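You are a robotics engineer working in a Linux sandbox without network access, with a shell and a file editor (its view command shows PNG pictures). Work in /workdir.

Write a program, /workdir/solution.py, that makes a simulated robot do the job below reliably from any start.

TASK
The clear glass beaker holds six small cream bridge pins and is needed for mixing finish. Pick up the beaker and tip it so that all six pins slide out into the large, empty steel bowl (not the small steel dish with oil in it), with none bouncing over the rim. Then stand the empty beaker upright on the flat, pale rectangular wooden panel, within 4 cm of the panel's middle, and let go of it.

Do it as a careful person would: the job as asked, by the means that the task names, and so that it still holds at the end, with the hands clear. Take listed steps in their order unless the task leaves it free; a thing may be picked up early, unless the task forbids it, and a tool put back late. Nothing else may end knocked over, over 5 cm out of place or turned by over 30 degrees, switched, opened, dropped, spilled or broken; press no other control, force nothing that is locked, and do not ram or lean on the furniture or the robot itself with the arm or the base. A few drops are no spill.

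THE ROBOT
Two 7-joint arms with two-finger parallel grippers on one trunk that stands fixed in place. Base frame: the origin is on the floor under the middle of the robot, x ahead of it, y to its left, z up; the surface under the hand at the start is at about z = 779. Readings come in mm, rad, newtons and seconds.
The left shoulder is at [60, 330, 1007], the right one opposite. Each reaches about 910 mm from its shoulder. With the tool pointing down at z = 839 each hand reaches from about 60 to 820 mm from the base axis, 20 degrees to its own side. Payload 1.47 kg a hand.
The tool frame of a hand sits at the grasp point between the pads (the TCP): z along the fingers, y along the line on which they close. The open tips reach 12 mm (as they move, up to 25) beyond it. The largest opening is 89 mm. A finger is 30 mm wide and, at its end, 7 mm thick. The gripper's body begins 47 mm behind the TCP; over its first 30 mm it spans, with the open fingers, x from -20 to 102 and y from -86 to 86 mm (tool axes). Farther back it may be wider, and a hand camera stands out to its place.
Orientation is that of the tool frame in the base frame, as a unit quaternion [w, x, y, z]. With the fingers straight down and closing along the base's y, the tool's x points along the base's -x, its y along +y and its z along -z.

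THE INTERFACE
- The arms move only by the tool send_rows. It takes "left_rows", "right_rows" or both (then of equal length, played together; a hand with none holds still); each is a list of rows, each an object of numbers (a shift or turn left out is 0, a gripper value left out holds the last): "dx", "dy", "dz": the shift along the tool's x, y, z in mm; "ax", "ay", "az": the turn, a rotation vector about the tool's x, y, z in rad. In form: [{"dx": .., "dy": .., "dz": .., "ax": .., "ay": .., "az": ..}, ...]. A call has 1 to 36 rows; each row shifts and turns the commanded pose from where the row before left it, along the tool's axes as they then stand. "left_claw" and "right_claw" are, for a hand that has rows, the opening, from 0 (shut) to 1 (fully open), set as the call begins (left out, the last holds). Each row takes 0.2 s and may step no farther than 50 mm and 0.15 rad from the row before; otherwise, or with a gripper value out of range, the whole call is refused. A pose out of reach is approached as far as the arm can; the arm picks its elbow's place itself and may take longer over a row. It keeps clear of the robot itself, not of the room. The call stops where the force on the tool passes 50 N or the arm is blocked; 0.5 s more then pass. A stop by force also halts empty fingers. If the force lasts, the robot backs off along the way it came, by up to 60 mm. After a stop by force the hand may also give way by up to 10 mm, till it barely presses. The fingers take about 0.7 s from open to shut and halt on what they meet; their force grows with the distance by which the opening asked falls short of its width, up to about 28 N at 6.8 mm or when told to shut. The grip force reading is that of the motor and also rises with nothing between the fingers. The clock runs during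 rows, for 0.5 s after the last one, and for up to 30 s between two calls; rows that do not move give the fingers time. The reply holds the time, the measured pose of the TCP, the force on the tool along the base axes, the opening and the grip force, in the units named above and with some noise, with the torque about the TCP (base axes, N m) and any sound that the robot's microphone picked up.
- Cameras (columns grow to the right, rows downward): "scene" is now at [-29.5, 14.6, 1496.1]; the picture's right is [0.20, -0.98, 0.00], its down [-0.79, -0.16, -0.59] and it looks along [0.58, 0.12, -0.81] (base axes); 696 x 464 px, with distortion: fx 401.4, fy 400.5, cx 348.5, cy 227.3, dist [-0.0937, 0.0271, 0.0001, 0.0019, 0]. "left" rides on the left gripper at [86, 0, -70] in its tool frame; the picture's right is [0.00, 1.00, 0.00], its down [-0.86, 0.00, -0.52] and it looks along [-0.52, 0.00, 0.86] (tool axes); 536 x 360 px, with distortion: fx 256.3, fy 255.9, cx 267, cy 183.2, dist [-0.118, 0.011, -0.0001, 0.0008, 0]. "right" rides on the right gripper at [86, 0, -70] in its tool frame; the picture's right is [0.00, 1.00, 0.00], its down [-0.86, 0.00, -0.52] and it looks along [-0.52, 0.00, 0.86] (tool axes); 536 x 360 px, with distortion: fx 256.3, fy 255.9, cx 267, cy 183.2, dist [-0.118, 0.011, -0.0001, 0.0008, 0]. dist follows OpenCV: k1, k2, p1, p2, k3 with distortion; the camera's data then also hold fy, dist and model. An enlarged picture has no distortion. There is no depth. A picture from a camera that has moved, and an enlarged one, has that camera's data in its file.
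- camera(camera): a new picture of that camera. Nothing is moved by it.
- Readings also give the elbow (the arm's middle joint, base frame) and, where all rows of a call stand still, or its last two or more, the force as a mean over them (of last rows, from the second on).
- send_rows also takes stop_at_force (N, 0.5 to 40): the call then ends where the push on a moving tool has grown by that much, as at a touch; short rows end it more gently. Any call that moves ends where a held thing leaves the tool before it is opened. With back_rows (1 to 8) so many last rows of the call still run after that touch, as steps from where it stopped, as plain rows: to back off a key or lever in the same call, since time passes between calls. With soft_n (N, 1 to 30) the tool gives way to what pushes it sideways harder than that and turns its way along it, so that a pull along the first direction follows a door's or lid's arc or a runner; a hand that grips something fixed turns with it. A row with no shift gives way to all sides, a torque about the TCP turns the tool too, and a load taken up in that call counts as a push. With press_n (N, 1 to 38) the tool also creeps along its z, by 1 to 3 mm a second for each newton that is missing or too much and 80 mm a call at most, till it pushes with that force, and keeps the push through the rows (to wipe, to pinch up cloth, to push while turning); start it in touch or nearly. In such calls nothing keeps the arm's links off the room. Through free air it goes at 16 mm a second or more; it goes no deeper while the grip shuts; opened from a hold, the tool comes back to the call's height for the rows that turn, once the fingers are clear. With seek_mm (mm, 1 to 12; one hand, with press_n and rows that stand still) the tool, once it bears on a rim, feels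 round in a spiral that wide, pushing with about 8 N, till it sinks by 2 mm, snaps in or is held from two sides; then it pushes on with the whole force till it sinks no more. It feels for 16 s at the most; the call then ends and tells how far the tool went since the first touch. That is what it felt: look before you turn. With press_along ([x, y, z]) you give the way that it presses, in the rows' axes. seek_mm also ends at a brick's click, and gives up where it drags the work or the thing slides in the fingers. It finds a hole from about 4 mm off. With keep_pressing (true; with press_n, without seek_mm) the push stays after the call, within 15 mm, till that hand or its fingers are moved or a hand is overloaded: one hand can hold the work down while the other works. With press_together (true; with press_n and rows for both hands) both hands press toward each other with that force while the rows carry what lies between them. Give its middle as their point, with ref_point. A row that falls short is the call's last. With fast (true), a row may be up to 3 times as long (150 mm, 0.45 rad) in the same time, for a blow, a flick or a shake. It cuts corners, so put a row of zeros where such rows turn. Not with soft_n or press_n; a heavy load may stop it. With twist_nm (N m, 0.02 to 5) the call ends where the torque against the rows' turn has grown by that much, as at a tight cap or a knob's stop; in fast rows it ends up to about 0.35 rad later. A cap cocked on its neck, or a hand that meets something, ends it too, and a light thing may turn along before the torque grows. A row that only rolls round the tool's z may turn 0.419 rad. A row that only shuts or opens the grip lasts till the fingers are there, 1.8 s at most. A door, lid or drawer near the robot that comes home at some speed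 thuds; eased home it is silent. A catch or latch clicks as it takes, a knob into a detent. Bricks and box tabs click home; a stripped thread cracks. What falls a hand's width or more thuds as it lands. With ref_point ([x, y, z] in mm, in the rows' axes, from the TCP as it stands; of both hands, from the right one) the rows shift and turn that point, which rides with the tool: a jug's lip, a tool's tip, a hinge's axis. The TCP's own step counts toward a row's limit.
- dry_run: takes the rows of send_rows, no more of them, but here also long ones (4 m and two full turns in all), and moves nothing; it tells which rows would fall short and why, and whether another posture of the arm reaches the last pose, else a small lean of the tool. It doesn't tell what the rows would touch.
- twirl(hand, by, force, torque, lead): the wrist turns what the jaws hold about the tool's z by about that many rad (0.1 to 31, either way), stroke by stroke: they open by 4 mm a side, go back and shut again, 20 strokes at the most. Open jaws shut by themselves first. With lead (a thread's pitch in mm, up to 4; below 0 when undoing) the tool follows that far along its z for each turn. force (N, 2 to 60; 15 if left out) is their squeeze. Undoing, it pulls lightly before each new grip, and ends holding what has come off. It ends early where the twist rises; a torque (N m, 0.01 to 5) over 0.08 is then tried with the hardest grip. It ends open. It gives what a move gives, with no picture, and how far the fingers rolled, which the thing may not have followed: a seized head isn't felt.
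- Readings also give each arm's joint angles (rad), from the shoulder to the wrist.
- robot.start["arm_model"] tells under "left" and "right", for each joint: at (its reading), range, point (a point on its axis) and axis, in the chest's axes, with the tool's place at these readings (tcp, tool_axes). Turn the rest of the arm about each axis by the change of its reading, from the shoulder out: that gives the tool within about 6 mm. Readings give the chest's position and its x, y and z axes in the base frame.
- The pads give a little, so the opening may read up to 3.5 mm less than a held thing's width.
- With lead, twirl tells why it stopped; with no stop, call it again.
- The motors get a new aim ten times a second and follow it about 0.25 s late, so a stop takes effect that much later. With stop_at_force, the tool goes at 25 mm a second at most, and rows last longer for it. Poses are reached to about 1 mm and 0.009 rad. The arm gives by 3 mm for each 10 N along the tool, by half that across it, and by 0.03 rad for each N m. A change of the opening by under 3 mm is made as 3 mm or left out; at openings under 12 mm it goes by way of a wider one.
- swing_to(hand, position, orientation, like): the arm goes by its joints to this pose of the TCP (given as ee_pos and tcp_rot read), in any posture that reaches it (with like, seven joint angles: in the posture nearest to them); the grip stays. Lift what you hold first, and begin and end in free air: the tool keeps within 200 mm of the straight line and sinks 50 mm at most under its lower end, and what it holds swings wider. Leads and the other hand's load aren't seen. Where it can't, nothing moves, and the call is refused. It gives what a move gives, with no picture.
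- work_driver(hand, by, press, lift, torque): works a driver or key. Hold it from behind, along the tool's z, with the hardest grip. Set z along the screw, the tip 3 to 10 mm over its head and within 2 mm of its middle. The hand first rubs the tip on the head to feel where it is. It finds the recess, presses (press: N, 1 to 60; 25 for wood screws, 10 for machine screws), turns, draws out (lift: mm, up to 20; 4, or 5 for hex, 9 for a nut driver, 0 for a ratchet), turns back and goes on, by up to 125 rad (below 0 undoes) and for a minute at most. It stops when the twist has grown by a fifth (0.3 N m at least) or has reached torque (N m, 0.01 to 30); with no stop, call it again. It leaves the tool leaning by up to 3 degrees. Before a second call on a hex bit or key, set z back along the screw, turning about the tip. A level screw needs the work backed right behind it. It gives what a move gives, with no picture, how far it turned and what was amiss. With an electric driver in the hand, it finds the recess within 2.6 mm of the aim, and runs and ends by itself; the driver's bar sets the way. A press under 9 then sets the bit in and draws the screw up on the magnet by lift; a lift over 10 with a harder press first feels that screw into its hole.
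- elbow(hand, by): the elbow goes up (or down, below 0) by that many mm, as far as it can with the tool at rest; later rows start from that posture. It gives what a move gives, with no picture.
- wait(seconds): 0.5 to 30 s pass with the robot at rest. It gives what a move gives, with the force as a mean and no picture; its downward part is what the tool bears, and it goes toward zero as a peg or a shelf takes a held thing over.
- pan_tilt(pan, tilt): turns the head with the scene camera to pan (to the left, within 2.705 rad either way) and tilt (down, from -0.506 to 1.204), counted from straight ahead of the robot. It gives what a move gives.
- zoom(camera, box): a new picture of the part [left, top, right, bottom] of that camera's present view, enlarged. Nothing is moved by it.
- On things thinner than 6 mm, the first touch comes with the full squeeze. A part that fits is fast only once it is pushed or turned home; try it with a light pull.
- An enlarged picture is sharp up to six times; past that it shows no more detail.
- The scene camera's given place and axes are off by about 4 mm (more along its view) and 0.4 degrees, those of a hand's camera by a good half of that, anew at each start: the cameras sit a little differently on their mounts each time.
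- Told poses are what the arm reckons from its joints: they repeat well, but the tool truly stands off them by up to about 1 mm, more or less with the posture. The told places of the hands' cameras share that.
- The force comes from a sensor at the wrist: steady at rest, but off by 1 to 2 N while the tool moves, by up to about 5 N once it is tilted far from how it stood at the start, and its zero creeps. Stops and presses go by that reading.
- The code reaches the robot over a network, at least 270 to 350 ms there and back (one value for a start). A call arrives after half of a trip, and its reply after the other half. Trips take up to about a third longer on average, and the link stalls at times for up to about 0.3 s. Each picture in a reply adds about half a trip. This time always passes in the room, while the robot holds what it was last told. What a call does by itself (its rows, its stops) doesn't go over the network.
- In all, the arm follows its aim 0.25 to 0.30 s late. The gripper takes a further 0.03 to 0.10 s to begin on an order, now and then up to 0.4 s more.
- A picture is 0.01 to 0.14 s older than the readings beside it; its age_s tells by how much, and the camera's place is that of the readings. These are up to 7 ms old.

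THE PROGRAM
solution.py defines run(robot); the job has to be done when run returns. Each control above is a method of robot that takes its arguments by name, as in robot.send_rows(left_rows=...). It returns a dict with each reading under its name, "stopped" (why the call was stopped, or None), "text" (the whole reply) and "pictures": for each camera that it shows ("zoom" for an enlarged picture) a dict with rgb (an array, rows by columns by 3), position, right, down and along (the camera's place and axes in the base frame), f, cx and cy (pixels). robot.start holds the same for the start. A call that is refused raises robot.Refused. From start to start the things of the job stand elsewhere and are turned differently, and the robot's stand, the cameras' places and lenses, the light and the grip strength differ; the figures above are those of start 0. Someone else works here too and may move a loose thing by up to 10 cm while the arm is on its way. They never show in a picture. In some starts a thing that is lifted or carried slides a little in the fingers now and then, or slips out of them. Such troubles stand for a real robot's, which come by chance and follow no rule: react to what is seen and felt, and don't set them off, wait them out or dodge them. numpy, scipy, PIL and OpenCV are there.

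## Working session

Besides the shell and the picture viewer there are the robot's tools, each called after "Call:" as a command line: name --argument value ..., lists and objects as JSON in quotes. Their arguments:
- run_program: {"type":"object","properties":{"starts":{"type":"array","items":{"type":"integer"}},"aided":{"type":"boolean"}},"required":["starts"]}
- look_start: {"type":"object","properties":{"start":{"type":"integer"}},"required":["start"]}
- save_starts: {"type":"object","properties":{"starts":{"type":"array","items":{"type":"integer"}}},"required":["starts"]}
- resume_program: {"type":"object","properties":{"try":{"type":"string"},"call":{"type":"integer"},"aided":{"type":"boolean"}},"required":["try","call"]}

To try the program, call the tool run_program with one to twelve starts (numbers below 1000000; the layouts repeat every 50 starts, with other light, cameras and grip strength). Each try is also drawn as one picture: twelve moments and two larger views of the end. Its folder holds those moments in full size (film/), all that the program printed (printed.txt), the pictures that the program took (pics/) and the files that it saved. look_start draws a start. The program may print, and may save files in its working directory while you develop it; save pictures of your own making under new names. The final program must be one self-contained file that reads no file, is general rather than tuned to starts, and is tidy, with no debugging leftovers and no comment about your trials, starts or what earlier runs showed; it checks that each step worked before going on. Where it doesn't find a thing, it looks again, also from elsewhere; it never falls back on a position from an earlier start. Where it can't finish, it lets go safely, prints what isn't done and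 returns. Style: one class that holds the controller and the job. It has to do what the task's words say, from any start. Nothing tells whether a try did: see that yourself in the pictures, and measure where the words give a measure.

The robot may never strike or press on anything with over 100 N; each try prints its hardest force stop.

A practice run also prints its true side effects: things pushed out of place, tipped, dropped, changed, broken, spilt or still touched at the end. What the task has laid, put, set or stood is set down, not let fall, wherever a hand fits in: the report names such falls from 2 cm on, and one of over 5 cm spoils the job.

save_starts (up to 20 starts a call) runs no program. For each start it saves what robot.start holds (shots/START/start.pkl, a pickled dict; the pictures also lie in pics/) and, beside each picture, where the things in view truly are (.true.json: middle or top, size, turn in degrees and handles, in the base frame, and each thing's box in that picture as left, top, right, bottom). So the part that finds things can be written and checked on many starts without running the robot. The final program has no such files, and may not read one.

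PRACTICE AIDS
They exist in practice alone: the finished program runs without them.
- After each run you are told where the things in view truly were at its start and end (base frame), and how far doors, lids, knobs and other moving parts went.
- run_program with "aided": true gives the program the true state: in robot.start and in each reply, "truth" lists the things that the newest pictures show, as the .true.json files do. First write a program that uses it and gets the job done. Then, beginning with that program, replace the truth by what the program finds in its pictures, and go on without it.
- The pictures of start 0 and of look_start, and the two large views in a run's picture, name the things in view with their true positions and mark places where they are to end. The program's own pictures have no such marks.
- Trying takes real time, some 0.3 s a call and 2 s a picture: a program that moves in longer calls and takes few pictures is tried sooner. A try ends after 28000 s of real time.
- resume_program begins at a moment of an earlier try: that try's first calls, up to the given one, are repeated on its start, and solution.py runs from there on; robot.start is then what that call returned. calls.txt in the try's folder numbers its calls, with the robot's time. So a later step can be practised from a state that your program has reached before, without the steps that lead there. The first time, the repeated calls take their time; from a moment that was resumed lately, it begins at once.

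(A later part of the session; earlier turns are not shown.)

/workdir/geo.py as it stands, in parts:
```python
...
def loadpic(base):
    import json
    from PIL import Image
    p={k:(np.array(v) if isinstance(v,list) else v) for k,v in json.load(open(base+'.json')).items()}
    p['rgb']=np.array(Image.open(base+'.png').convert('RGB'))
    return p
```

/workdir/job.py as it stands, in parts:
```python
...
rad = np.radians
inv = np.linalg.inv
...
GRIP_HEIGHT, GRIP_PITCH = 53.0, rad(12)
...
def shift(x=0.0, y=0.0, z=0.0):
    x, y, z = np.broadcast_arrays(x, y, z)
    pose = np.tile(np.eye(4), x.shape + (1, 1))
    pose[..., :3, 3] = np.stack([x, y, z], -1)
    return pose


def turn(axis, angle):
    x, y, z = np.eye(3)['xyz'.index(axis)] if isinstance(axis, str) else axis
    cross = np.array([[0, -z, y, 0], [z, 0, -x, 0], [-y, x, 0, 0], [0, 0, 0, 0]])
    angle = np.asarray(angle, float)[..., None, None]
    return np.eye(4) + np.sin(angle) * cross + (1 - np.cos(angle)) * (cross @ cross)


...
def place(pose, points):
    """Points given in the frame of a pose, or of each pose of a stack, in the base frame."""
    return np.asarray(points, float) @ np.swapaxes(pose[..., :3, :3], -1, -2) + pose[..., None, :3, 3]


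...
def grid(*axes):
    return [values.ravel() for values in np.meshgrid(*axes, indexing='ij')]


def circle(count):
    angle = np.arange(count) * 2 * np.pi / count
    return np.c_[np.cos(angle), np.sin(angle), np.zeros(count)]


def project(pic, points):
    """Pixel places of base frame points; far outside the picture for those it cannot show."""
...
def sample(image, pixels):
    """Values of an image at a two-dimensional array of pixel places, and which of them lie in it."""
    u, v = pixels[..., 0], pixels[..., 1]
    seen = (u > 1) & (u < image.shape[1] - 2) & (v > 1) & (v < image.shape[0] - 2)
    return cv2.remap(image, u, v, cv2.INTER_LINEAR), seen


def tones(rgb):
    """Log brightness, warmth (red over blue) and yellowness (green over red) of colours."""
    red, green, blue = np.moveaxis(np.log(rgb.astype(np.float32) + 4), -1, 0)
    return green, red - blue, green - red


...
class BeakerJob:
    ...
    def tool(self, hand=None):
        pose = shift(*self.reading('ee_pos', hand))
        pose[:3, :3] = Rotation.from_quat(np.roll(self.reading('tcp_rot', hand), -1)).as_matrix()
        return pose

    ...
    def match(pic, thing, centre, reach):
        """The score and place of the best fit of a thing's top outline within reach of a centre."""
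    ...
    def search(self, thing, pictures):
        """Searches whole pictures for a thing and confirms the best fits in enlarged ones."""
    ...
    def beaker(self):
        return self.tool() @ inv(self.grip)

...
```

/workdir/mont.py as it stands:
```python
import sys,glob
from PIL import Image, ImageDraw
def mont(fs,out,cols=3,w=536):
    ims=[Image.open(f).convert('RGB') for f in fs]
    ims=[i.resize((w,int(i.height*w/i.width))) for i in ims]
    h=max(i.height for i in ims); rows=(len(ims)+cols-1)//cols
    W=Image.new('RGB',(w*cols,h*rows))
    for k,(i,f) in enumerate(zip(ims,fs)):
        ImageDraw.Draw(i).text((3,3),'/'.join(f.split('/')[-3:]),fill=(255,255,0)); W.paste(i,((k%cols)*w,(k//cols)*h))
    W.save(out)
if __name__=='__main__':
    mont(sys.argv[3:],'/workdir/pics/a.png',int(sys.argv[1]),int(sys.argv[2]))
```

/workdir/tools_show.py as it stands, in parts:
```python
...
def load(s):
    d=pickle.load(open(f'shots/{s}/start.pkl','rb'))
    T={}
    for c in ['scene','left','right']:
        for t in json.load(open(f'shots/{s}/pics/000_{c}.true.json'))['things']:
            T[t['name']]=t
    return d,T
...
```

```bash
cd /workdir && for s in 1 2 4 21; do echo == $s; grep -E "rim|MOVED|heard" runs/007_start$s/printed.txt | cut -c1-150; done
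```

```text
== 1
     rim #11 0.71 in hand [79.4  0.8 -6.4] pitch 0.1 tilt 0.0 err (array([-3.1, -1.2,  0.8]), 0)
     rim #13 0.72 in hand [34.1 -2.2  1.2] pitch 0.1 tilt 0.0 err (array([-2.6, -1.6,  0.8]), 0)
     rim #15 0.55 in hand [0.1 0.5 0.7] pitch -0.4 tilt 0.0 err (array([-2.9, -1. ,  0.6]), 0)
     rim #17 0.66 in hand [ 3.5  3.5 -0.1] pitch -3.9 tilt 3.4 err (array([-3.4,  1.8, -0.1]), 0)
     rim #19 0.64 in hand [  8.    3.1 -14.8] pitch -6.4 tilt 5.9 err (array([-4.3,  3.9, -1.4]), 0)
     rim #21 0.66 in hand [  6.8   2.9 -15.2] pitch -5.4 tilt 2.7 err (array([-4. ,  3.2, -1. ]), 2)
     rim #24 0.50 in hand [  5.7   3.6 -13.6] pitch -3.5 tilt 63.7 err (array([-1.7,  1.6, -2.5]), 67)
     rim #27 0.47 in hand [  6.2   3.8 -13.5] pitch -3.2 tilt 82.2 err (array([-2.3, -0.1, -3.1]), 85)
     rim #30 0.51 in hand [  7.6   3.3 -14. ] pitch -5.1 tilt 119.8 err (array([-2. , -2.3, -3.1]), 124)
     rim #32 0.52 in hand [  5.1   3.5 -14. ] pitch -2.9 tilt 64.3 err (array([-1.7,  1.5, -2.5]), 67)
     rim #35 0.75 in hand [  7.2   3.6 -17. ] pitch -9.2 tilt 9.4 err (array([-3.8,  1.7, -0.2]), 7)
     rim #38 0.60 in hand [  7.4   3.8 -16.2] pitch -9.5 tilt 3.6 err (array([-3.9,  2.1, -0. ]), 1)
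     rim #41 0.62 in hand [  8.    3.5 -16.2] pitch -11.0 tilt 5.2 err (array([-3.6,  2.5, -0.8]), 1)
== 2
     rim #11 0.66 in hand [77.1 -0.2 -4.1] pitch 0.0 tilt 0.0 err (array([ 0.9, -4.5,  3.6]), 0)
     rim #13 0.74 in hand [33.5 -0.   4.2] pitch 0.0 tilt 0.0 err (array([ 0.7, -4.6,  3.8]), 0)
     rim #15 0.60 in hand [0.9 0.  4.2] pitch -0.0 tilt 0.0 err (array([-0.2, -4.5,  3.4]), 0)
     rim #17 0.69 in hand [5.  0.  3.1] pitch -4.4 tilt 4.4 err (array([-1.6, -0.4,  2.3]), 0)
     rim #19 0.72 in hand [ 3.6 -0.5  3.8] pitch -3.1 tilt 3.1 err (array([-0.7, -2.2,  3. ]), 0)
     rim #21 0.67 in hand [ 4.9 -0.1  3.1] pitch -4.4 tilt 5.8 err (array([-0.9, -0.6,  2.4]), 1)
     rim #24 0.56 in hand [5.3 0.4 3.7] pitch -3.1 tilt 62.1 err (array([-0.6,  3.5,  1.6]), 65)
     rim #27 0.58 in hand [4.5 0.  3.8] pitch -2.2 tilt 82.0 err (array([-0.9,  4. ,  0.5]), 84)
     rim #30 0.71 in hand [ 2.2 -0.2  5. ] pitch -0.6 tilt 122.5 err (array([-1.8,  5.4, -1.5]), 123)
     rim #32 0.58 in hand [4.3 0.2 3.6] pitch -2.8 tilt 58.9 err (array([-1.3,  3.4,  1.9]), 61)
     rim #35 0.57 in hand [4.9 0.  2.8] pitch -4.7 tilt 7.7 err (array([-1.2, -0.7,  2.3]), 3)
     rim #38 0.61 in hand [4.3 0.4 3.5] pitch -3.5 tilt 3.1 err (array([-0.8, -0.8,  2.8]), 0)
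     rim #41 0.68 in hand [3.9 0.  3.2] pitch -3.5 tilt 4.2 err (array([-0.9, -1.9,  2.1]), 1)
== 4
     rim #11 0.65 in hand [78.6 -0.6 -4.3] pitch -0.3 tilt 0.0 err (array([-2.5, -5.4,  2.9]), 0)
     rim #13 0.67 in hand [35.3 -1.3  4.3] pitch -0.4 tilt 0.0 err (array([-1.9, -5.3,  3.1]), 0)
     rim #15 0.45 in hand [-0.6  0.1  3.4] pitch 0.2 tilt 0.0 err (array([-1.6, -5.5,  3.1]), 0)
     rim #17 0.62 in hand [4.8 1.4 2.2] pitch -4.8 tilt 5.0 err (array([-1.6, -0.1,  2. ]), 0)
     rim #19 0.61 in hand [2.7 1.8 2.8] pitch -2.6 tilt 2.8 err (array([-2.2, -2.9,  2.4]), 0)
     rim #21 0.55 in hand [4.  1.4 2.1] pitch -3.8 tilt 6.4 err (array([-1.8, -0.9,  2.4]), 2)
     rim #24 0.54 in hand [1.3 2.  3.8] pitch 0.2 tilt 63.8 err (array([-1.6,  0.9,  6. ]), 64)
     rim #27 0.52 in hand [4.1 2.  3.4] pitch -2.6 tilt 77.6 err (array([-2.2,  2.3,  2.5]), 80)
     rim #30 0.51 in hand [3.9 2.1 3.8] pitch -2.9 tilt 119.7 err (array([-2.2,  3.6, -0.3]), 123)
     rim #32 0.53 in hand [2.6 2.  3. ] pitch -2.0 tilt 60.9 err (array([-2.1,  1. ,  3.8]), 63)
     rim #35 0.55 in hand [4.2 2.  2.1] pitch -3.5 tilt 7.7 err (array([-1.5, -2.1,  1.9]), 4)
     rim #38 0.53 in hand [1.8 2.1 3.2] pitch -2.0 tilt 3.9 err (array([-2.3, -2.9,  3.4]), 2)
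     rim #41 0.65 in hand [4.1 1.6 2. ] pitch -4.1 tilt 7.1 err (array([-2.3, -0.9,  2.6]), 3)
== 21
     rim #11 0.41 in hand [79.2 -0.2 -8.6] pitch 0.0 tilt 0.0 err (array([-2.4, -2.4, -1.1]), 0)
     rim #13 0.47 in hand [36.  -1.1 -1.8] pitch 0.1 tilt 0.0 err (array([-3.1, -1.7, -2.2]), 0)
     rim #15 0.42 in hand [ 0.5 -0.1  0.1] pitch -0.3 tilt 0.0 err (array([-2.7, -1.5, -0.9]), 0)
     rim #17 0.49 in hand [8.4 1.5 0.1] pitch -9.7 tilt 9.4 err (array([-10. ,   2.8,  -0.8]), 0)
     rim #19 0.48 in hand [6.9 1.3 1. ] pitch -7.5 tilt 7.2 err (array([-8.3,  1.8, -0.2]), 0)
     rim #21 0.42 in hand [ 8.6  1.5 -0.1] pitch -9.7 tilt 11.8 err (array([-10.3,   2.9,  -0.5]), 2)
     rim #24 0.47 in hand [ 4.6  1.3 -1.2] pitch -3.4 tilt 62.1 err (array([-1.1,  1.1, -5.8]), 65)
     rim #27 0.48 in hand [3.4 1.1 0.2] pitch -1.8 tilt 77.2 err (array([-2. , -0.2, -4.1]), 79)
     rim #30 0.42 in hand [ 8.3  0.8 -0.4] pitch -8.7 tilt 109.1 err (array([-0.5, -5.3, -9.6]), 117)
     rim #32 0.47 in hand [ 4.1  1.3 -1.4] pitch -2.5 tilt 61.8 err (array([-1.4,  1. , -5.1]), 64)
     rim #35 0.57 in hand [ 7.   1.5 -0.1] pitch -8.4 tilt 18.1 err (array([-8.7,  2.4,  1.1]), 10)
     rim #38 0.56 in hand [ 7.7  2.1 -1. ] pitch -8.7 tilt 9.6 err (array([-8.2,  4.4, -1.8]), 1)
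     rim #42 0.44 in hand [20.7  0.4 -3.2] pitch -25.0 tilt 25.5 err (array([-15.5,  17.8,  -2.4]), 1)
```

```bash
cd /workdir && python3 mont.py 3 536 runs/007_start5/pics/{018,021,023,025,029,033,038,041,047}_right.png; ls runs/007_start5/pics/*right.png; cat runs/007_start5/calls.txt | head -40 | cut -c1-150
```

```text
runs/007_start5/pics/000_right.png
runs/007_start5/pics/010_right.png
runs/007_start5/pics/013_right.png
runs/007_start5/pics/016_right.png
runs/007_start5/pics/018_right.png
runs/007_start5/pics/021_right.png
runs/007_start5/pics/023_right.png
runs/007_start5/pics/025_right.png
runs/007_start5/pics/029_right.png
runs/007_start5/pics/030_right.png
runs/007_start5/pics/033_right.png
runs/007_start5/pics/034_right.png
runs/007_start5/pics/038_right.png
runs/007_start5/pics/041_right.png
runs/007_start5/pics/043_right.png
runs/007_start5/pics/047_right.png
runs/007_start5/pics/051_right.png
runs/007_start5/pics/057_right.png
1 1.2 s zoom
2 2.3 s zoom
3 4.9 s zoom
4 7.4 s send_rows
5 8.8 s pan_tilt
6 9.1 s camera
7 12.2 s swing_to
8 13.8 s send_rows
9 14.2 s camera
10 16.1 s send_rows
11 16.5 s camera
12 19.5 s send_rows
13 19.8 s camera
14 22.3 s send_rows
15 22.6 s camera
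16 25.0 s send_rows
17 25.3 s camera
18 27.0 s send_rows
19 27.3 s camera
20 29.4 s send_rows
21 29.8 s camera
22 30.5 s zoom
23 34.6 s send_rows
24 34.9 s camera
25 35.6 s camera
26 38.5 s send_rows
27 38.8 s camera
28 39.5 s camera
29 47.7 s send_rows
30 51.8 s send_rows
31 52.1 s camera
32 55.2 s send_rows
33 55.5 s camera
34 60.2 s send_rows
35 60.5 s camera
36 61.3 s zoom
37 64.4 s send_rows
38 64.7 s camera
39 65.5 s zoom
40 67.4 s send_rows
```

View /workdir/pics/a.png

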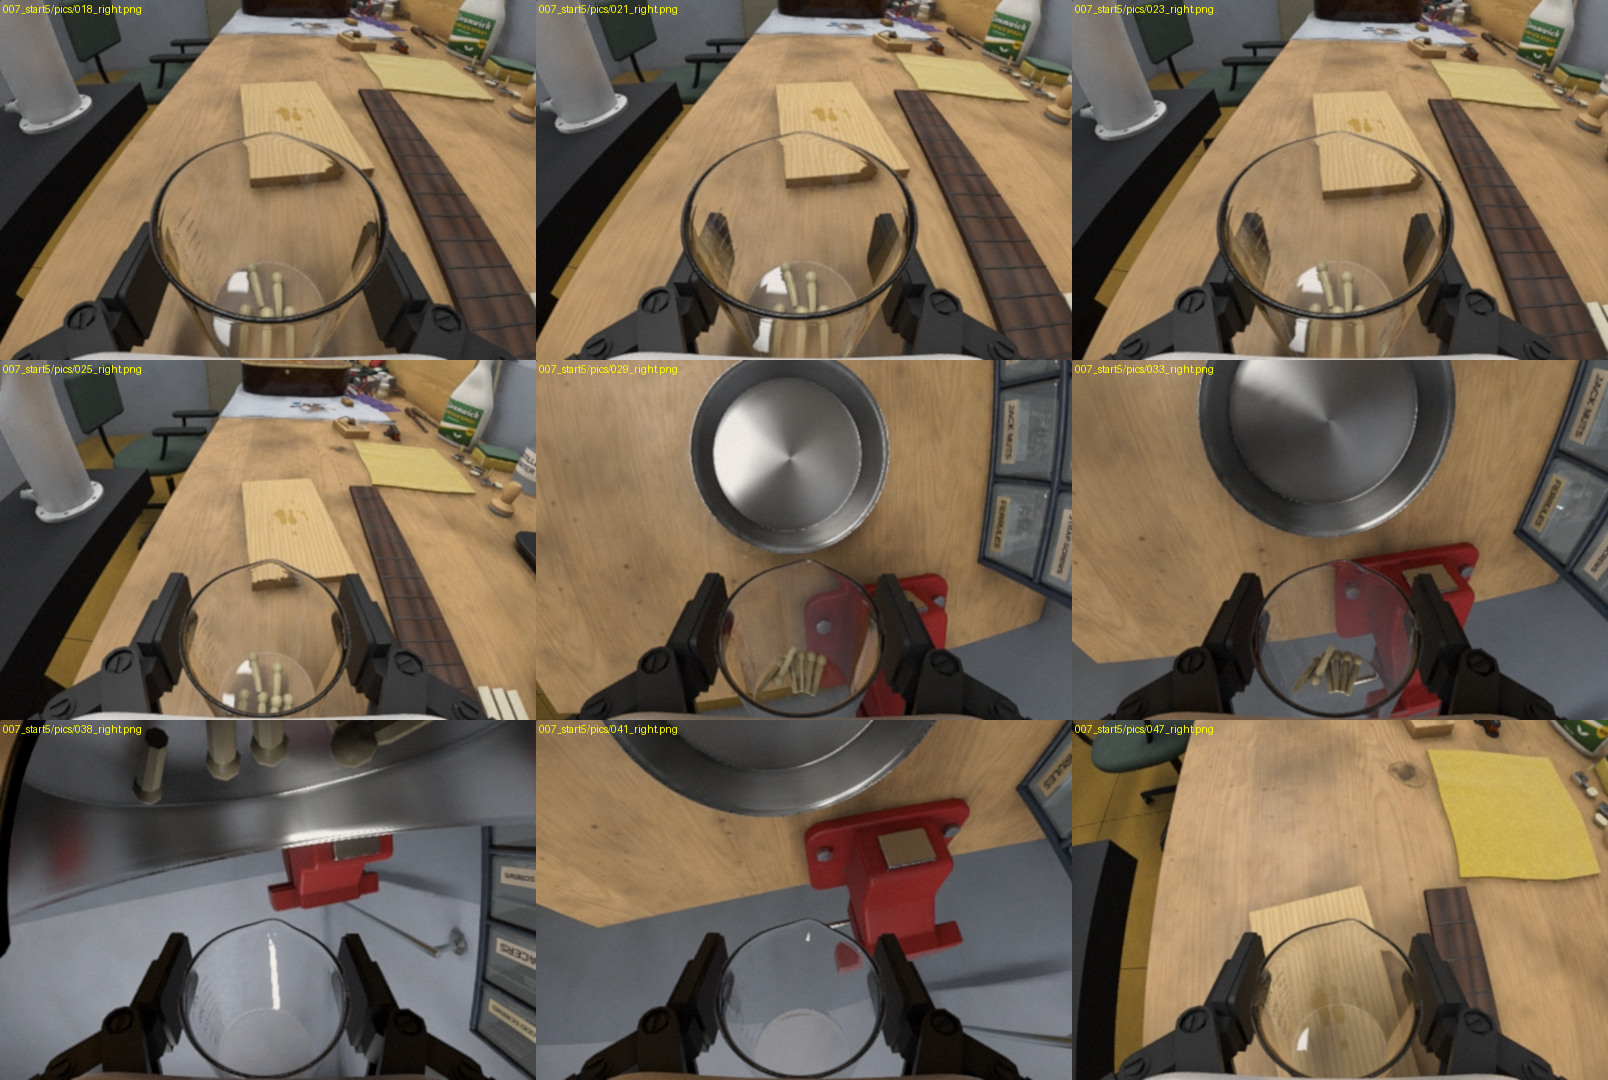

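```bash
cd /workdir && ls runs/007_start21/pics | tr '\n' ' '; cat runs/007_start21/pics/021_right.json; echo; python3 -c "
import json;print(json.dumps(json.load(open('shots/21/pics/000_scene.true.json'))['things'][0]))"; python3 mont.py 3 536 $(ls runs/007_start21/pics/*_right.png | sed -n '3p;6p;8p;9p;11p;13p;14p;16p;17p')
```

```text
000_left.json 000_left.png 000_right.json 000_right.png 000_scene.json 000_scene.png 001_zoom.json 001_zoom.png 002_zoom.json 002_zoom.png 003_zoom.json 003_zoom.png 007_scene.json 007_scene.png 011_right.json 011_right.png 013_right.json 013_right.png 016_right.json 016_right.png 018_right.json 018_right.png 021_right.json 021_right.png 023_right.json 023_right.png 025_right.json 025_right.png 026_zoom.json 026_zoom.png 030_right.json 030_right.png 031_right.json 031_right.png 033_right.json 033_right.png 034_right.json 034_right.png 037_right.json 037_right.png 039_right.json 039_right.png 040_zoom.json 040_zoom.png 044_right.json 044_right.png 045_zoom.json 045_zoom.png 047_right.json 047_right.png 048_zoom.json 048_zoom.png 050_zoom.json 050_zoom.png 052_right.json 052_right.png 059_right.json 059_right.png {"position": [386.5, -58.0, 930.1], "right": [0.5415, 0.8407, -0.0016], "down": [0.577, -0.3731, -0.7265], "along": [-0.6114, 0.3926, -0.6871], "f": 256.3, "cx": 267.0, "cy": 183.2, "fy": 255.9, "dist": [-0.118, 0.011, -0.0001, 0.0008, 0], "model": "radial", "age_s": 0.032}
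{"name": "mixing beaker", "centre": [345.0, -28.0, 827.0], "size": [75.0, 71.0, 95.0], "yaw": -90.0, "tilt": 0, "foot_top_z": [779.0, 874.0], "box": [403, 228, 441, 273]}
```

View /workdir/pics/a.png

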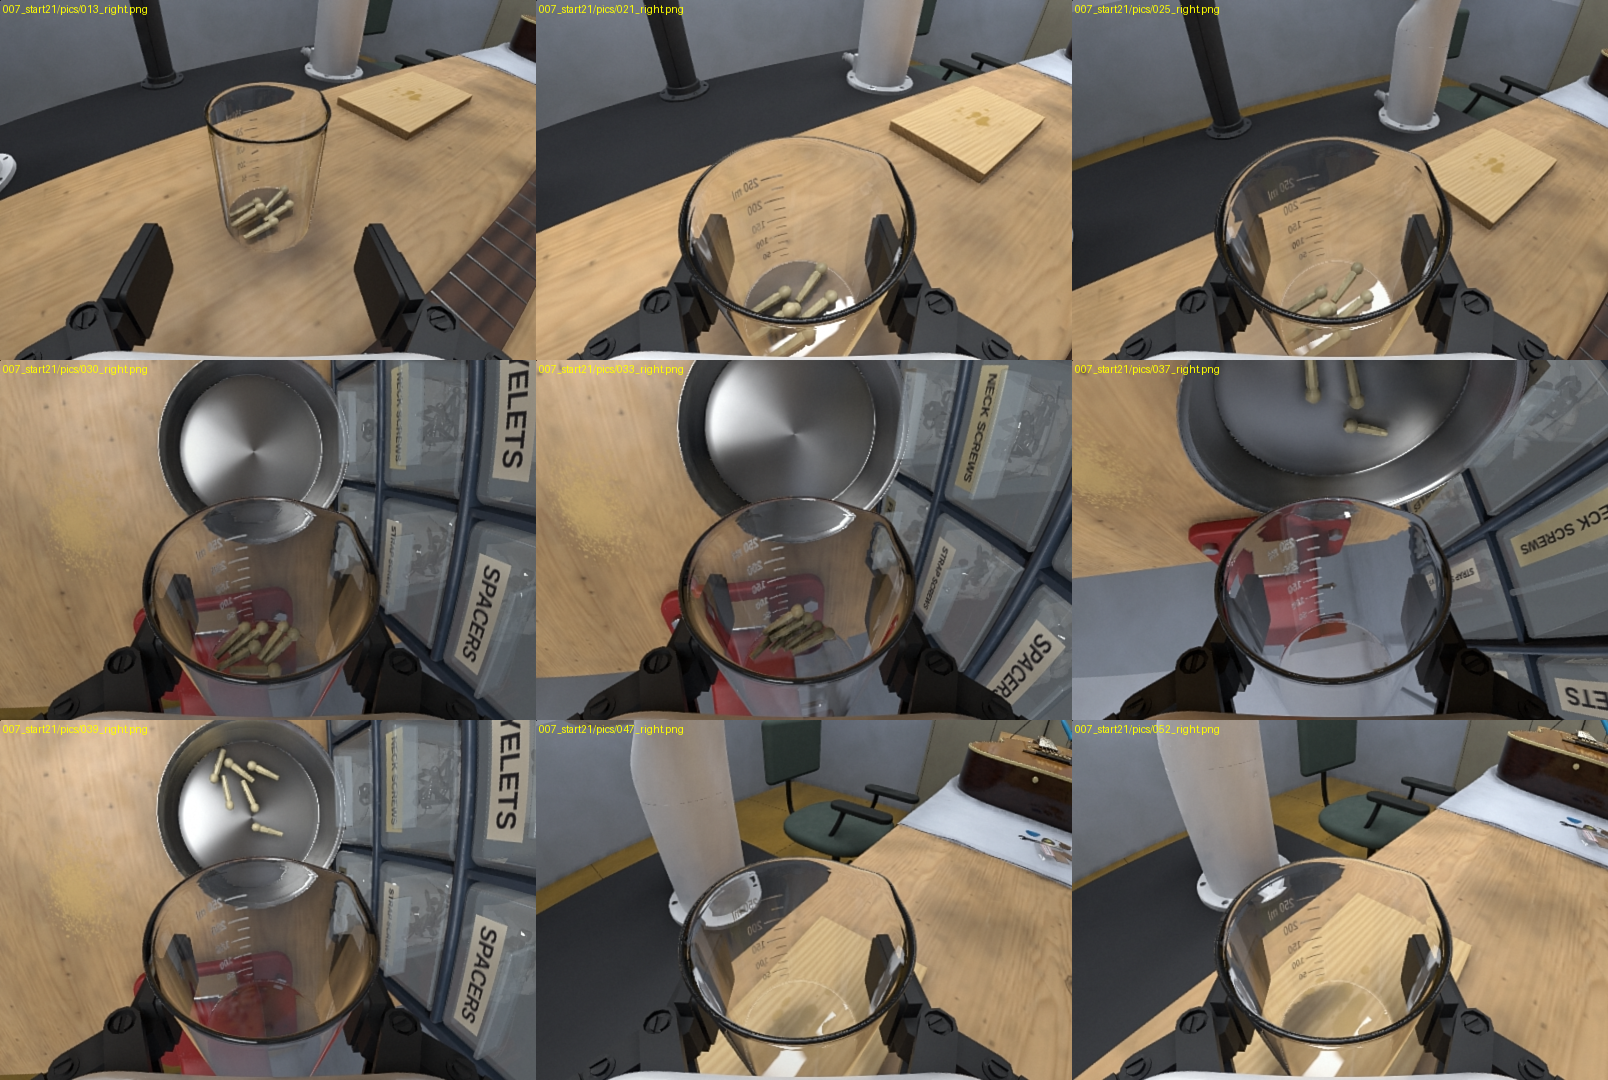

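```bash
cd /workdir && cat > ov.py <<'EOF'
import sys,glob,numpy as np,cv2
from geo import loadpic
import job
from job import *
fs=['runs/007_start5/pics/021_right','runs/007_start21/pics/021_right','runs/007_start21/pics/052_right','runs/007_start5/pics/041_right']
out=[]
for f in fs:
    p=loadpic(f); im=p['rgb'][120:345,130:400]
    out.append(cv2.resize(im,None,fx=3,fy=3,interpolation=cv2.INTER_CUBIC))
W=np.vstack([np.hstack(out[:2]),np.hstack(out[2:])])
cv2.imwrite('pics/a.png',W[...,::-1])
EOF
python3 ov.py
```

```text
(no output)
```

View /workdir/pics/a.png

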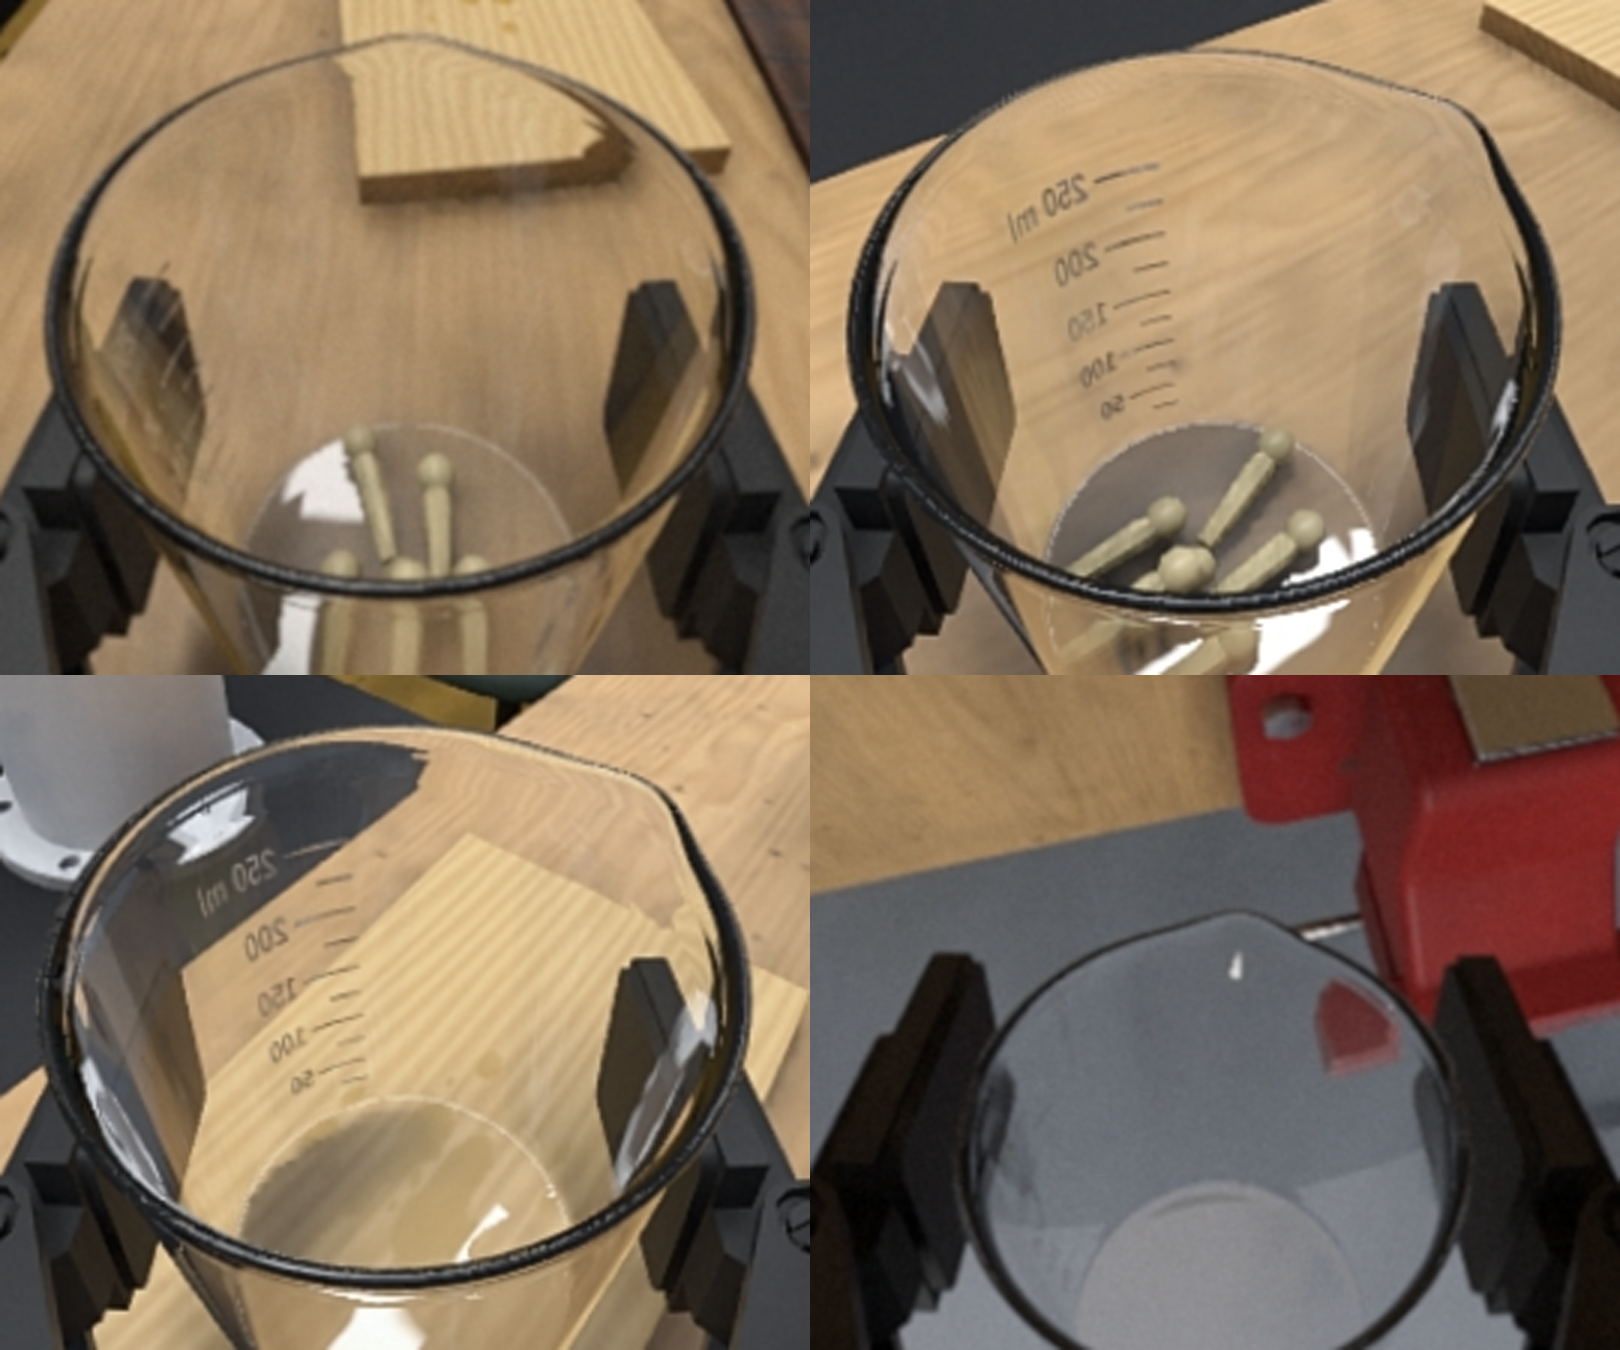

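```bash
cd /workdir && cat > data.py <<'EOF'
import re,glob,ast,numpy as np
from geo import loadpic
def rims(run):
    """(call number, pic file, last truth, line) for each rim fit of an old style run"""
    lines=open(run+'/printed.txt').read().split('\n')
    files=sorted(glob.glob(run+'/pics/*_right.png'))[1:]
    out=[];k=0;truth=None
    calls=[l.split() for l in open(run+'/calls.txt')]
    cams=[int(c[0]) for c in calls if c[3]=='camera'][1:]
    for l in lines:
        m=re.search(r'\(\[([-\d., ]+)\], (\d+)\)',l)
        if l.startswith('#') and m: truth=(np.array(ast.literal_eval(m.group(1))),int(m.group(2)))
        m=re.match(r'\s+rim #(\d+)',l)
        if m:
            n=int(m.group(1)); out.append((n,files[cams.index(n)][:-4],truth,l))
    return out
if __name__=='__main__':
    for r in rims('runs/007_start5'): print(r[:3])
EOF
python3 data.py; cat > ov.py <<'EOF'
import sys,glob,numpy as np,cv2
from geo import loadpic
from job import *
from data import rims
out=[]
for s in (1,3,4,10):
    n,f,(c,t),_=rims('runs/007_start%d'%s)[2]
    p=loadpic(f); im=cv2.resize(p['rgb'][120:360,130:400],None,fx=3,fy=3,interpolation=cv2.INTER_CUBIC)
    B=shift(c[0],c[1]-2,779)
    for r,z,col in ((35.5,94,(0,255,0)),(33.5,94,(0,255,255)),(32,3,(255,0,0))):
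        for u,v in project(p,place(B,circle(72)*r+[0,0,z])):
            cv2.circle(im,(int((u-130+.5)*3),int((v-120+.5)*3)),2,col,-1)
    out.append(im)
W=np.vstack([np.hstack(out[:2]),np.hstack(out[2:])])
cv2.imwrite('pics/a.png',W[...,::-1])
EOF
python3 ov.py
```

```text
(11, 'runs/007_start5/pics/013_right', (array([445.,  22., 827.]), 0))
(13, 'runs/007_start5/pics/016_right', (array([445.,  22., 827.]), 0))
(15, 'runs/007_start5/pics/018_right', (array([445.,  22., 827.]), 0))
(17, 'runs/007_start5/pics/021_right', (array([444.,  22., 827.]), 1))
(19, 'runs/007_start5/pics/023_right', (array([443.,  22., 841.]), 1))
(21, 'runs/007_start5/pics/025_right', (array([444.,  21., 848.]), 2))
(24, 'runs/007_start5/pics/029_right', (array([ 595., -343.,  906.]), 67))
(27, 'runs/007_start5/pics/033_right', (array([ 596., -333.,  906.]), 88))
(31, 'runs/007_start5/pics/038_right', (array([ 594., -274.,  912.]), 150))
(33, 'runs/007_start5/pics/041_right', (array([ 590., -332.,  943.]), 115))
(35, 'runs/007_start5/pics/043_right', (array([445.,  -4., 868.]), 41))
(38, 'runs/007_start5/pics/047_right', (array([469., 226., 864.]), 26))
(41, 'runs/007_start5/pics/051_right', (array([457., 202., 856.]), 40))
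```

View /workdir/pics/a.png

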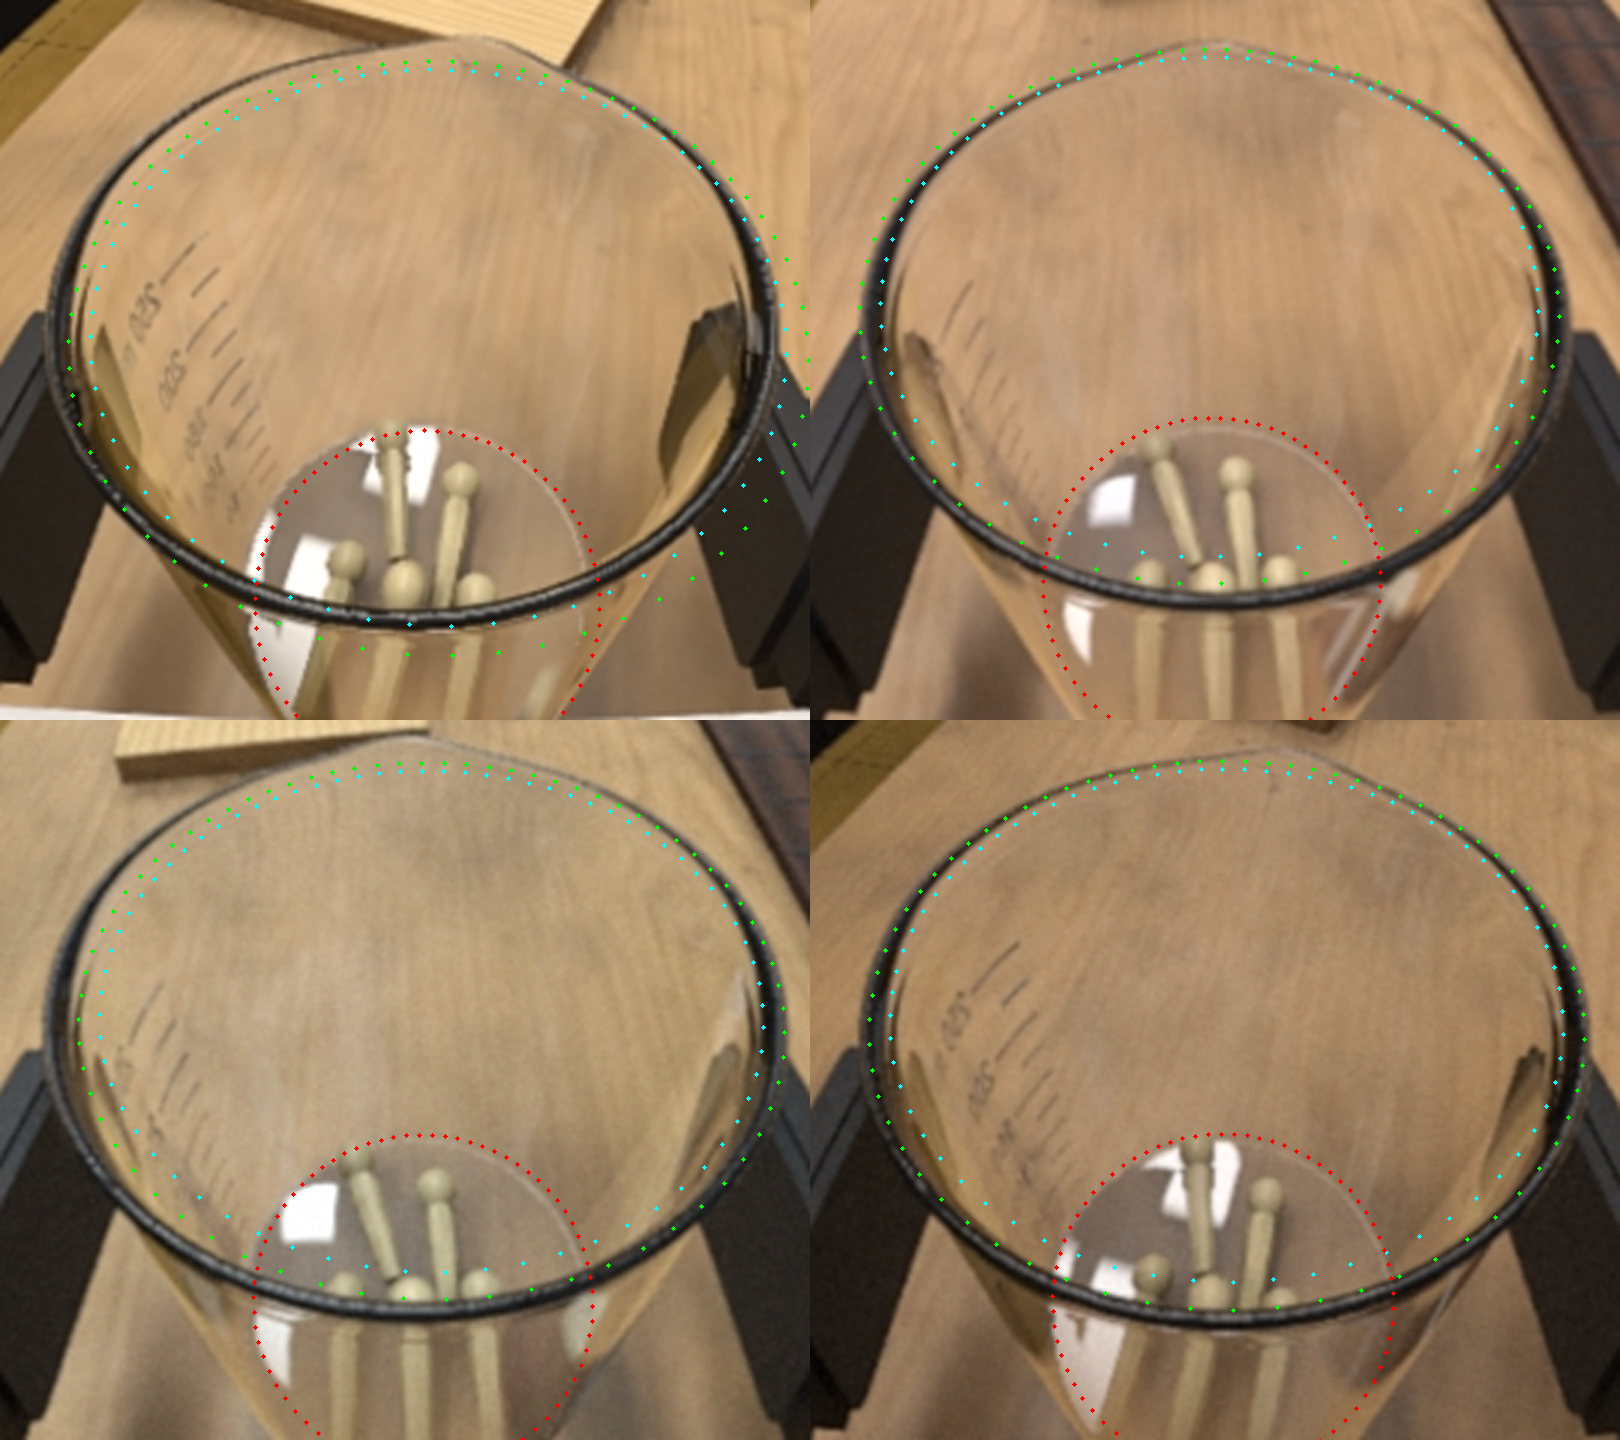

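```bash
cd /workdir && cat > rimfit.py <<'EOF'
import sys,glob,time,numpy as np,cv2
from geo import loadpic
from job import *
from data import rims
np.set_printoptions(precision=1,suppress=True,linewidth=200)
def campose(p):
    T=shift(*p['position']);T[:3,:3]=np.c_[p['right'],p['down'],p['along']];return T
import pickle
st=pickle.load(open('shots/0/start.pkl','rb'))
tool0=shift(*st['right_ee_pos']);tool0[:3,:3]=Rotation.from_quat(np.roll(st['right_tcp_rot'],-1)).as_matrix()
MOUNT=inv(tool0)@campose(st['pictures']['right'])
SIDE=shift(-1, 0, GRIP_HEIGHT) @ turn('y', np.pi / 2 + GRIP_PITCH) @ turn('z', np.pi)
P=dict(rr=35.0,rz=94.0,fr=31.5,fz=3.0,eps=0.02,wd=1.0,wf=0.7)
def fit(pic,beaker,spans,P=P):
    light=cv2.GaussianBlur(tones(pic['rgb'])[0],(0,0),0.8)
    gx,gy=cv2.Sobel(light,-1,1,0,scale=1/8),cv2.Sobel(light,-1,0,1,scale=1/8)
    def field(blur):
        a,b,c=(cv2.GaussianBlur(m,(0,0),blur) for m in (gx*gx-gy*gy,2*gx*gy,gx*gx+gy*gy))
        return np.dstack([a,b])/(c+P['eps']**2)[...,None]
    ring=circle(40)
    pts=np.r_[ring*P['rr']+[0,0,P['rz']],ring[::2]*P['fr']+[0,0,P['fz']]]
    tang=np.r_[ring,ring[::2]][:,[1,0,2]]*[-1,1,0]
    def poses(x,y,z,pitch):
        return beaker@shift(x,y,z+GRIP_HEIGHT)@turn('y',pitch)@shift(z=-GRIP_HEIGHT)
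    def scores(stack,F):
        points=place(stack,pts); px=project(pic,points)
        al=project(pic,place(stack,pts+tang))-px
        n=al[...,::-1]*np.float32([1,-1])/(np.linalg.norm(al,axis=-1,keepdims=True)+1e-6)
        f,seen=sample(F,px)
        line=(f[...,0]*(n[...,0]**2-n[...,1]**2)+f[...,1]*2*n[...,0]*n[...,1])*seen
        gap=(n*(1.5+2.2*pic['f']/np.linalg.norm(points-pic['position'],axis=-1,keepdims=True)))[:,:40].astype(np.float32)
        on,one,two=(sample(light,px[:,:40]+k*gap)[0] for k in (0,1,-1))
        dark=np.tanh(np.maximum(np.minimum(one,two)-on,-0.1)/0.35)*seen[:,:40]
        return (line[:,:40].mean(1)+P['wd']*dark.mean(1)+P['wf']*line[:,40:].mean(1))/(1+P['wd']+P['wf'])
    best,steps=np.zeros(4),np.array([2,2,2,rad(3)])*(np.array(spans)>0)
    counts=np.ceil(np.array(spans)/np.maximum(steps,1e-9))
    for blur in (2.5,1.5,1.0,1.0):
        F=field(blur)
        trials=np.transpose(grid(*[mid+np.arange(-n,n+1)*step for mid,n,step in zip(best,counts,steps)]))
        score=np.concatenate([scores(poses(*trials[i:i+8000].T),F) for i in range(0,len(trials),8000)])
        best,steps,counts=trials[score.argmax()],steps/2,np.minimum(counts,3)
    return float(score.max()),poses(*best),best
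if __name__=='__main__':
  for s in map(int,sys.argv[1:]):
    print('==',s); y=0
    for n,f,(c,t),l in rims('runs/007_start%d'%s)[3:]:
        p=loadpic(f); tool=campose(p)@inv(MOUNT); t0=time.time()
        if n==17:
            sc,B,b=fit(p,tool@inv(SIDE),(6,6,6,rad(6))); y=b[1]
        else: sc,B,b=fit(p,tool@inv(SIDE)@shift(0,y,-16),(20,0,32,rad(36)))
        print(n,'%.2f'%sc,b[:3],'pitch %.1f'%np.degrees(b[3]),'tilt %.1f'%np.degrees(np.arccos(B[2,2])),t,'err',place(B,[[0,0,47.5]])[0]-c,'%.1fs'%(time.time()-t0))
EOF
python3 rimfit.py 1 5 21 4 8
```

```text
== 1
17 0.62 [3.2 2.5 0. ] pitch -1.1 tilt 0.6 0 err [-3.1  0.8 -0.5] 0.1s
19 0.63 [4.8 0.  2. ] pitch -0.4 tilt nan 0 err [-3.6  0.2 -0.6] 0.2s
21 0.65 [5.8 0.  1.8] pitch -1.5 tilt 1.1 2 err [-3.8  1.3 -0.7] 0.2s
24 0.56 [5.  0.  2.2] pitch -1.1 tilt 65.8 67 err [-2.2  1.  -3.1] 0.2s
27 0.57 [6.  0.  1.8] pitch -1.9 tilt 83.3 85 err [-2.4  0.3 -4. ] 0.2s
30 0.60 [4.8 0.  2.5] pitch -0.8 tilt 123.8 124 err [-2.8 -1.3 -1.5] 0.2s
32 0.56 [4.8 0.  2.2] pitch -0.8 tilt 66.1 67 err [-3.2  0.9 -1.8] 0.2s
35 0.75 [ 7.2  0.  -1.5] pitch -7.9 tilt 8.1 7 err [-3.9  1.3 -1.4] 0.2s
38 0.69 [ 7.2  0.  -1.2] pitch -7.9 tilt 2.1 1 err [-4.   1.7 -1.2] 0.2s
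41 0.67 [ 7.5  0.  -1.2] pitch -8.2 tilt 2.4 1 err [-3.3  2.5 -0.5] 0.2s
== 5
17 0.65 [ 5.2  1.  -1.5] pitch -3.0 tilt 3.4 1 err [-2.4  3.7 -0.9] 0.1s
19 0.64 [ 5.2  0.  14.2] pitch -3.0 tilt 3.3 1 err [-1.6  3.6 -0.9] 0.2s
21 0.53 [ 10.   0. -30.] pitch -8.6 tilt 8.9 2 err [-2.4 10.7 -6.3] 0.3s
24 0.49 [  2.8   0.  -25.8] pitch 1.1 tilt 65.8 67 err [-2.2 -0.1 -4.4] 0.2s
27 0.50 [  2.8   0.  -25.8] pitch 1.1 tilt 86.0 88 err [-1.9 -2.3 -4.8] 0.2s
31 0.55 [  4.    0.  -25.5] pitch -1.5 tilt 147.4 150 err [-1.8 -6.4 -1.3] 0.2s
33 0.54 [  2.5   0.  -25.2] pitch 0.8 tilt 114.9 115 err [-2.7 -2.4 -2.3] 0.2s
35 0.53 [  3.2   0.  -24.5] pitch -1.5 tilt 41.1 41 err [-3.4  1.3 -2.1] 0.2s
38 0.50 [  3.5   0.  -25. ] pitch -2.2 tilt 25.5 26 err [-3.4  1.1 -2.4] 0.2s
41 0.54 [  3.2   0.  -25. ] pitch -2.2 tilt 40.2 40 err [-3.2  1.5 -2.7] 0.2s
== 21
17 0.55 [ 5.   1.2 -2. ] pitch -2.6 tilt 2.5 0 err [-6.   0.1 -2.8] 0.1s
19 0.53 [ 5.2  0.  14.8] pitch -3.0 tilt 2.7 0 err [-5.9  0.1 -2. ] 0.2s
21 0.53 [ 5.8  0.  14.5] pitch -3.4 tilt 5.6 2 err [-7.   0.5 -2.2] 0.2s
24 0.53 [ 3.2  0.  15. ] pitch -1.1 tilt 64.1 65 err [-1.5  0.9 -4.5] 0.2s
27 0.56 [ 2.8  0.  15.5] pitch -0.8 tilt 78.2 79 err [-2.1  0.7 -3.7] 0.2s
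30 0.56 [ 2.5  0.  15.5] pitch 0.0 tilt 117.5 118 err [-2.2 -2.8 -2.4] 0.2s
32 0.55 [ 2.2  0.  15.8] pitch -0.4 tilt 63.7 64 err [-1.9 -0.2 -3.5] 0.2s
35 0.54 [ 5.8  0.  14.5] pitch -3.4 tilt 13.2 10 err [-7.1  1.1 -0.7] 0.2s
38 0.54 [ 3.2  0.  13.8] pitch -0.4 tilt 1.2 1 err [-4.6  0.2 -3.2] 0.2s
42 0.56 [ 5.2  0.  14.5] pitch -3.0 tilt 3.7 1 err [-6.7  1.8 -2.9] 0.2s
== 4
17 0.58 [2.  0.5 2.5] pitch 0.0 tilt nan 0 err [-1.7 -3.7  2.1] 0.1s
19 0.58 [ 2.2  0.  18.5] pitch -0.4 tilt 0.5 0 err [-0.9 -3.9  2.1] 0.2s
21 0.53 [ 2.8  0.  18.2] pitch -1.1 tilt 3.8 2 err [-1.8 -2.7  1.2] 0.2s
24 0.53 [ 2.5  0.  18.8] pitch 0.0 tilt 63.4 64 err [-2.3  0.7  4.3] 0.2s
27 0.49 [ 3.   0.  18.5] pitch -1.5 tilt 78.4 80 err [-1.7  2.6  3.4] 0.2s
30 0.57 [ 2.2  0.  18.5] pitch 0.4 tilt 122.7 123 err [-1.9  4.2  1.6] 0.2s
32 0.53 [ 2.5  0.  19. ] pitch 0.0 tilt 62.7 63 err [-1.8  0.7  3.9] 0.2s
35 0.54 [ 4.8  0.  17.5] pitch -3.4 tilt 7.7 4 err [-1.6 -0.3  1.1] 0.2s
38 0.53 [ 2.5  0.  18.8] pitch 0.0 tilt 2.0 2 err [-3.  -3.   2.8] 0.2s
41 0.57 [ 2.2  0.  18.8] pitch -0.4 tilt 3.3 3 err [-2.9 -3.7  2.9] 0.2s
== 8
17 0.63 [ 2.8 -1.5  0.2] pitch -0.4 tilt 0.5 0 err [ 0.5 -0.1  0.3] 0.1s
19 0.62 [ 2.8  0.  16.2] pitch -0.4 tilt nan 0 err [ 0.3 -0.3  0.5] 0.2s
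21 0.63 [ 2.5  0.  16.2] pitch 0.0 tilt 0.5 0 err [ 1.  -0.6  1.7] 0.2s
24 0.54 [ 4.2  0.  16.2] pitch -1.5 tilt 63.1 64 err [ 1.1 -0.  -1. ] 0.2s
27 0.58 [ 5.2  0.  16.2] pitch -1.1 tilt 84.2 85 err [ 0.  -0.2 -0.8] 0.2s
30 0.64 [ 5.   0.  16.5] pitch -0.8 tilt 124.2 125 err [ 0.3 -0.5 -1.1] 0.2s
32 0.54 [ 3.2  0.  17.2] pitch 0.8 tilt 66.1 65 err [-0.2 -0.4  1.5] 0.2s
35 0.68 [ 5.  0. 12.] pitch -4.5 tilt 4.5 4 err [-0.   0.  -0.3] 0.3s
38 0.61 [0.8 0.  2. ] pitch -6.8 tilt 2.4 3 err [-0.1 -0.3 -0.7] 0.2s
41 0.65 [0.8 0.  2. ] pitch -6.4 tilt 4.4 4 err [ 0.3 -0.1 -0.5] 0.2s/workdir/rimfit.py:51: RuntimeWarning: invalid value encountered in arccos
  print(n,'%.2f'%sc,b[:3],'pitch %.1f'%np.degrees(b[3]),'tilt %.1f'%np.degrees(np.arccos(B[2,2])),t,'err',place(B,[[0,0,47.5]])[0]-c,'%.1fs'%(time.time()-t0))
```

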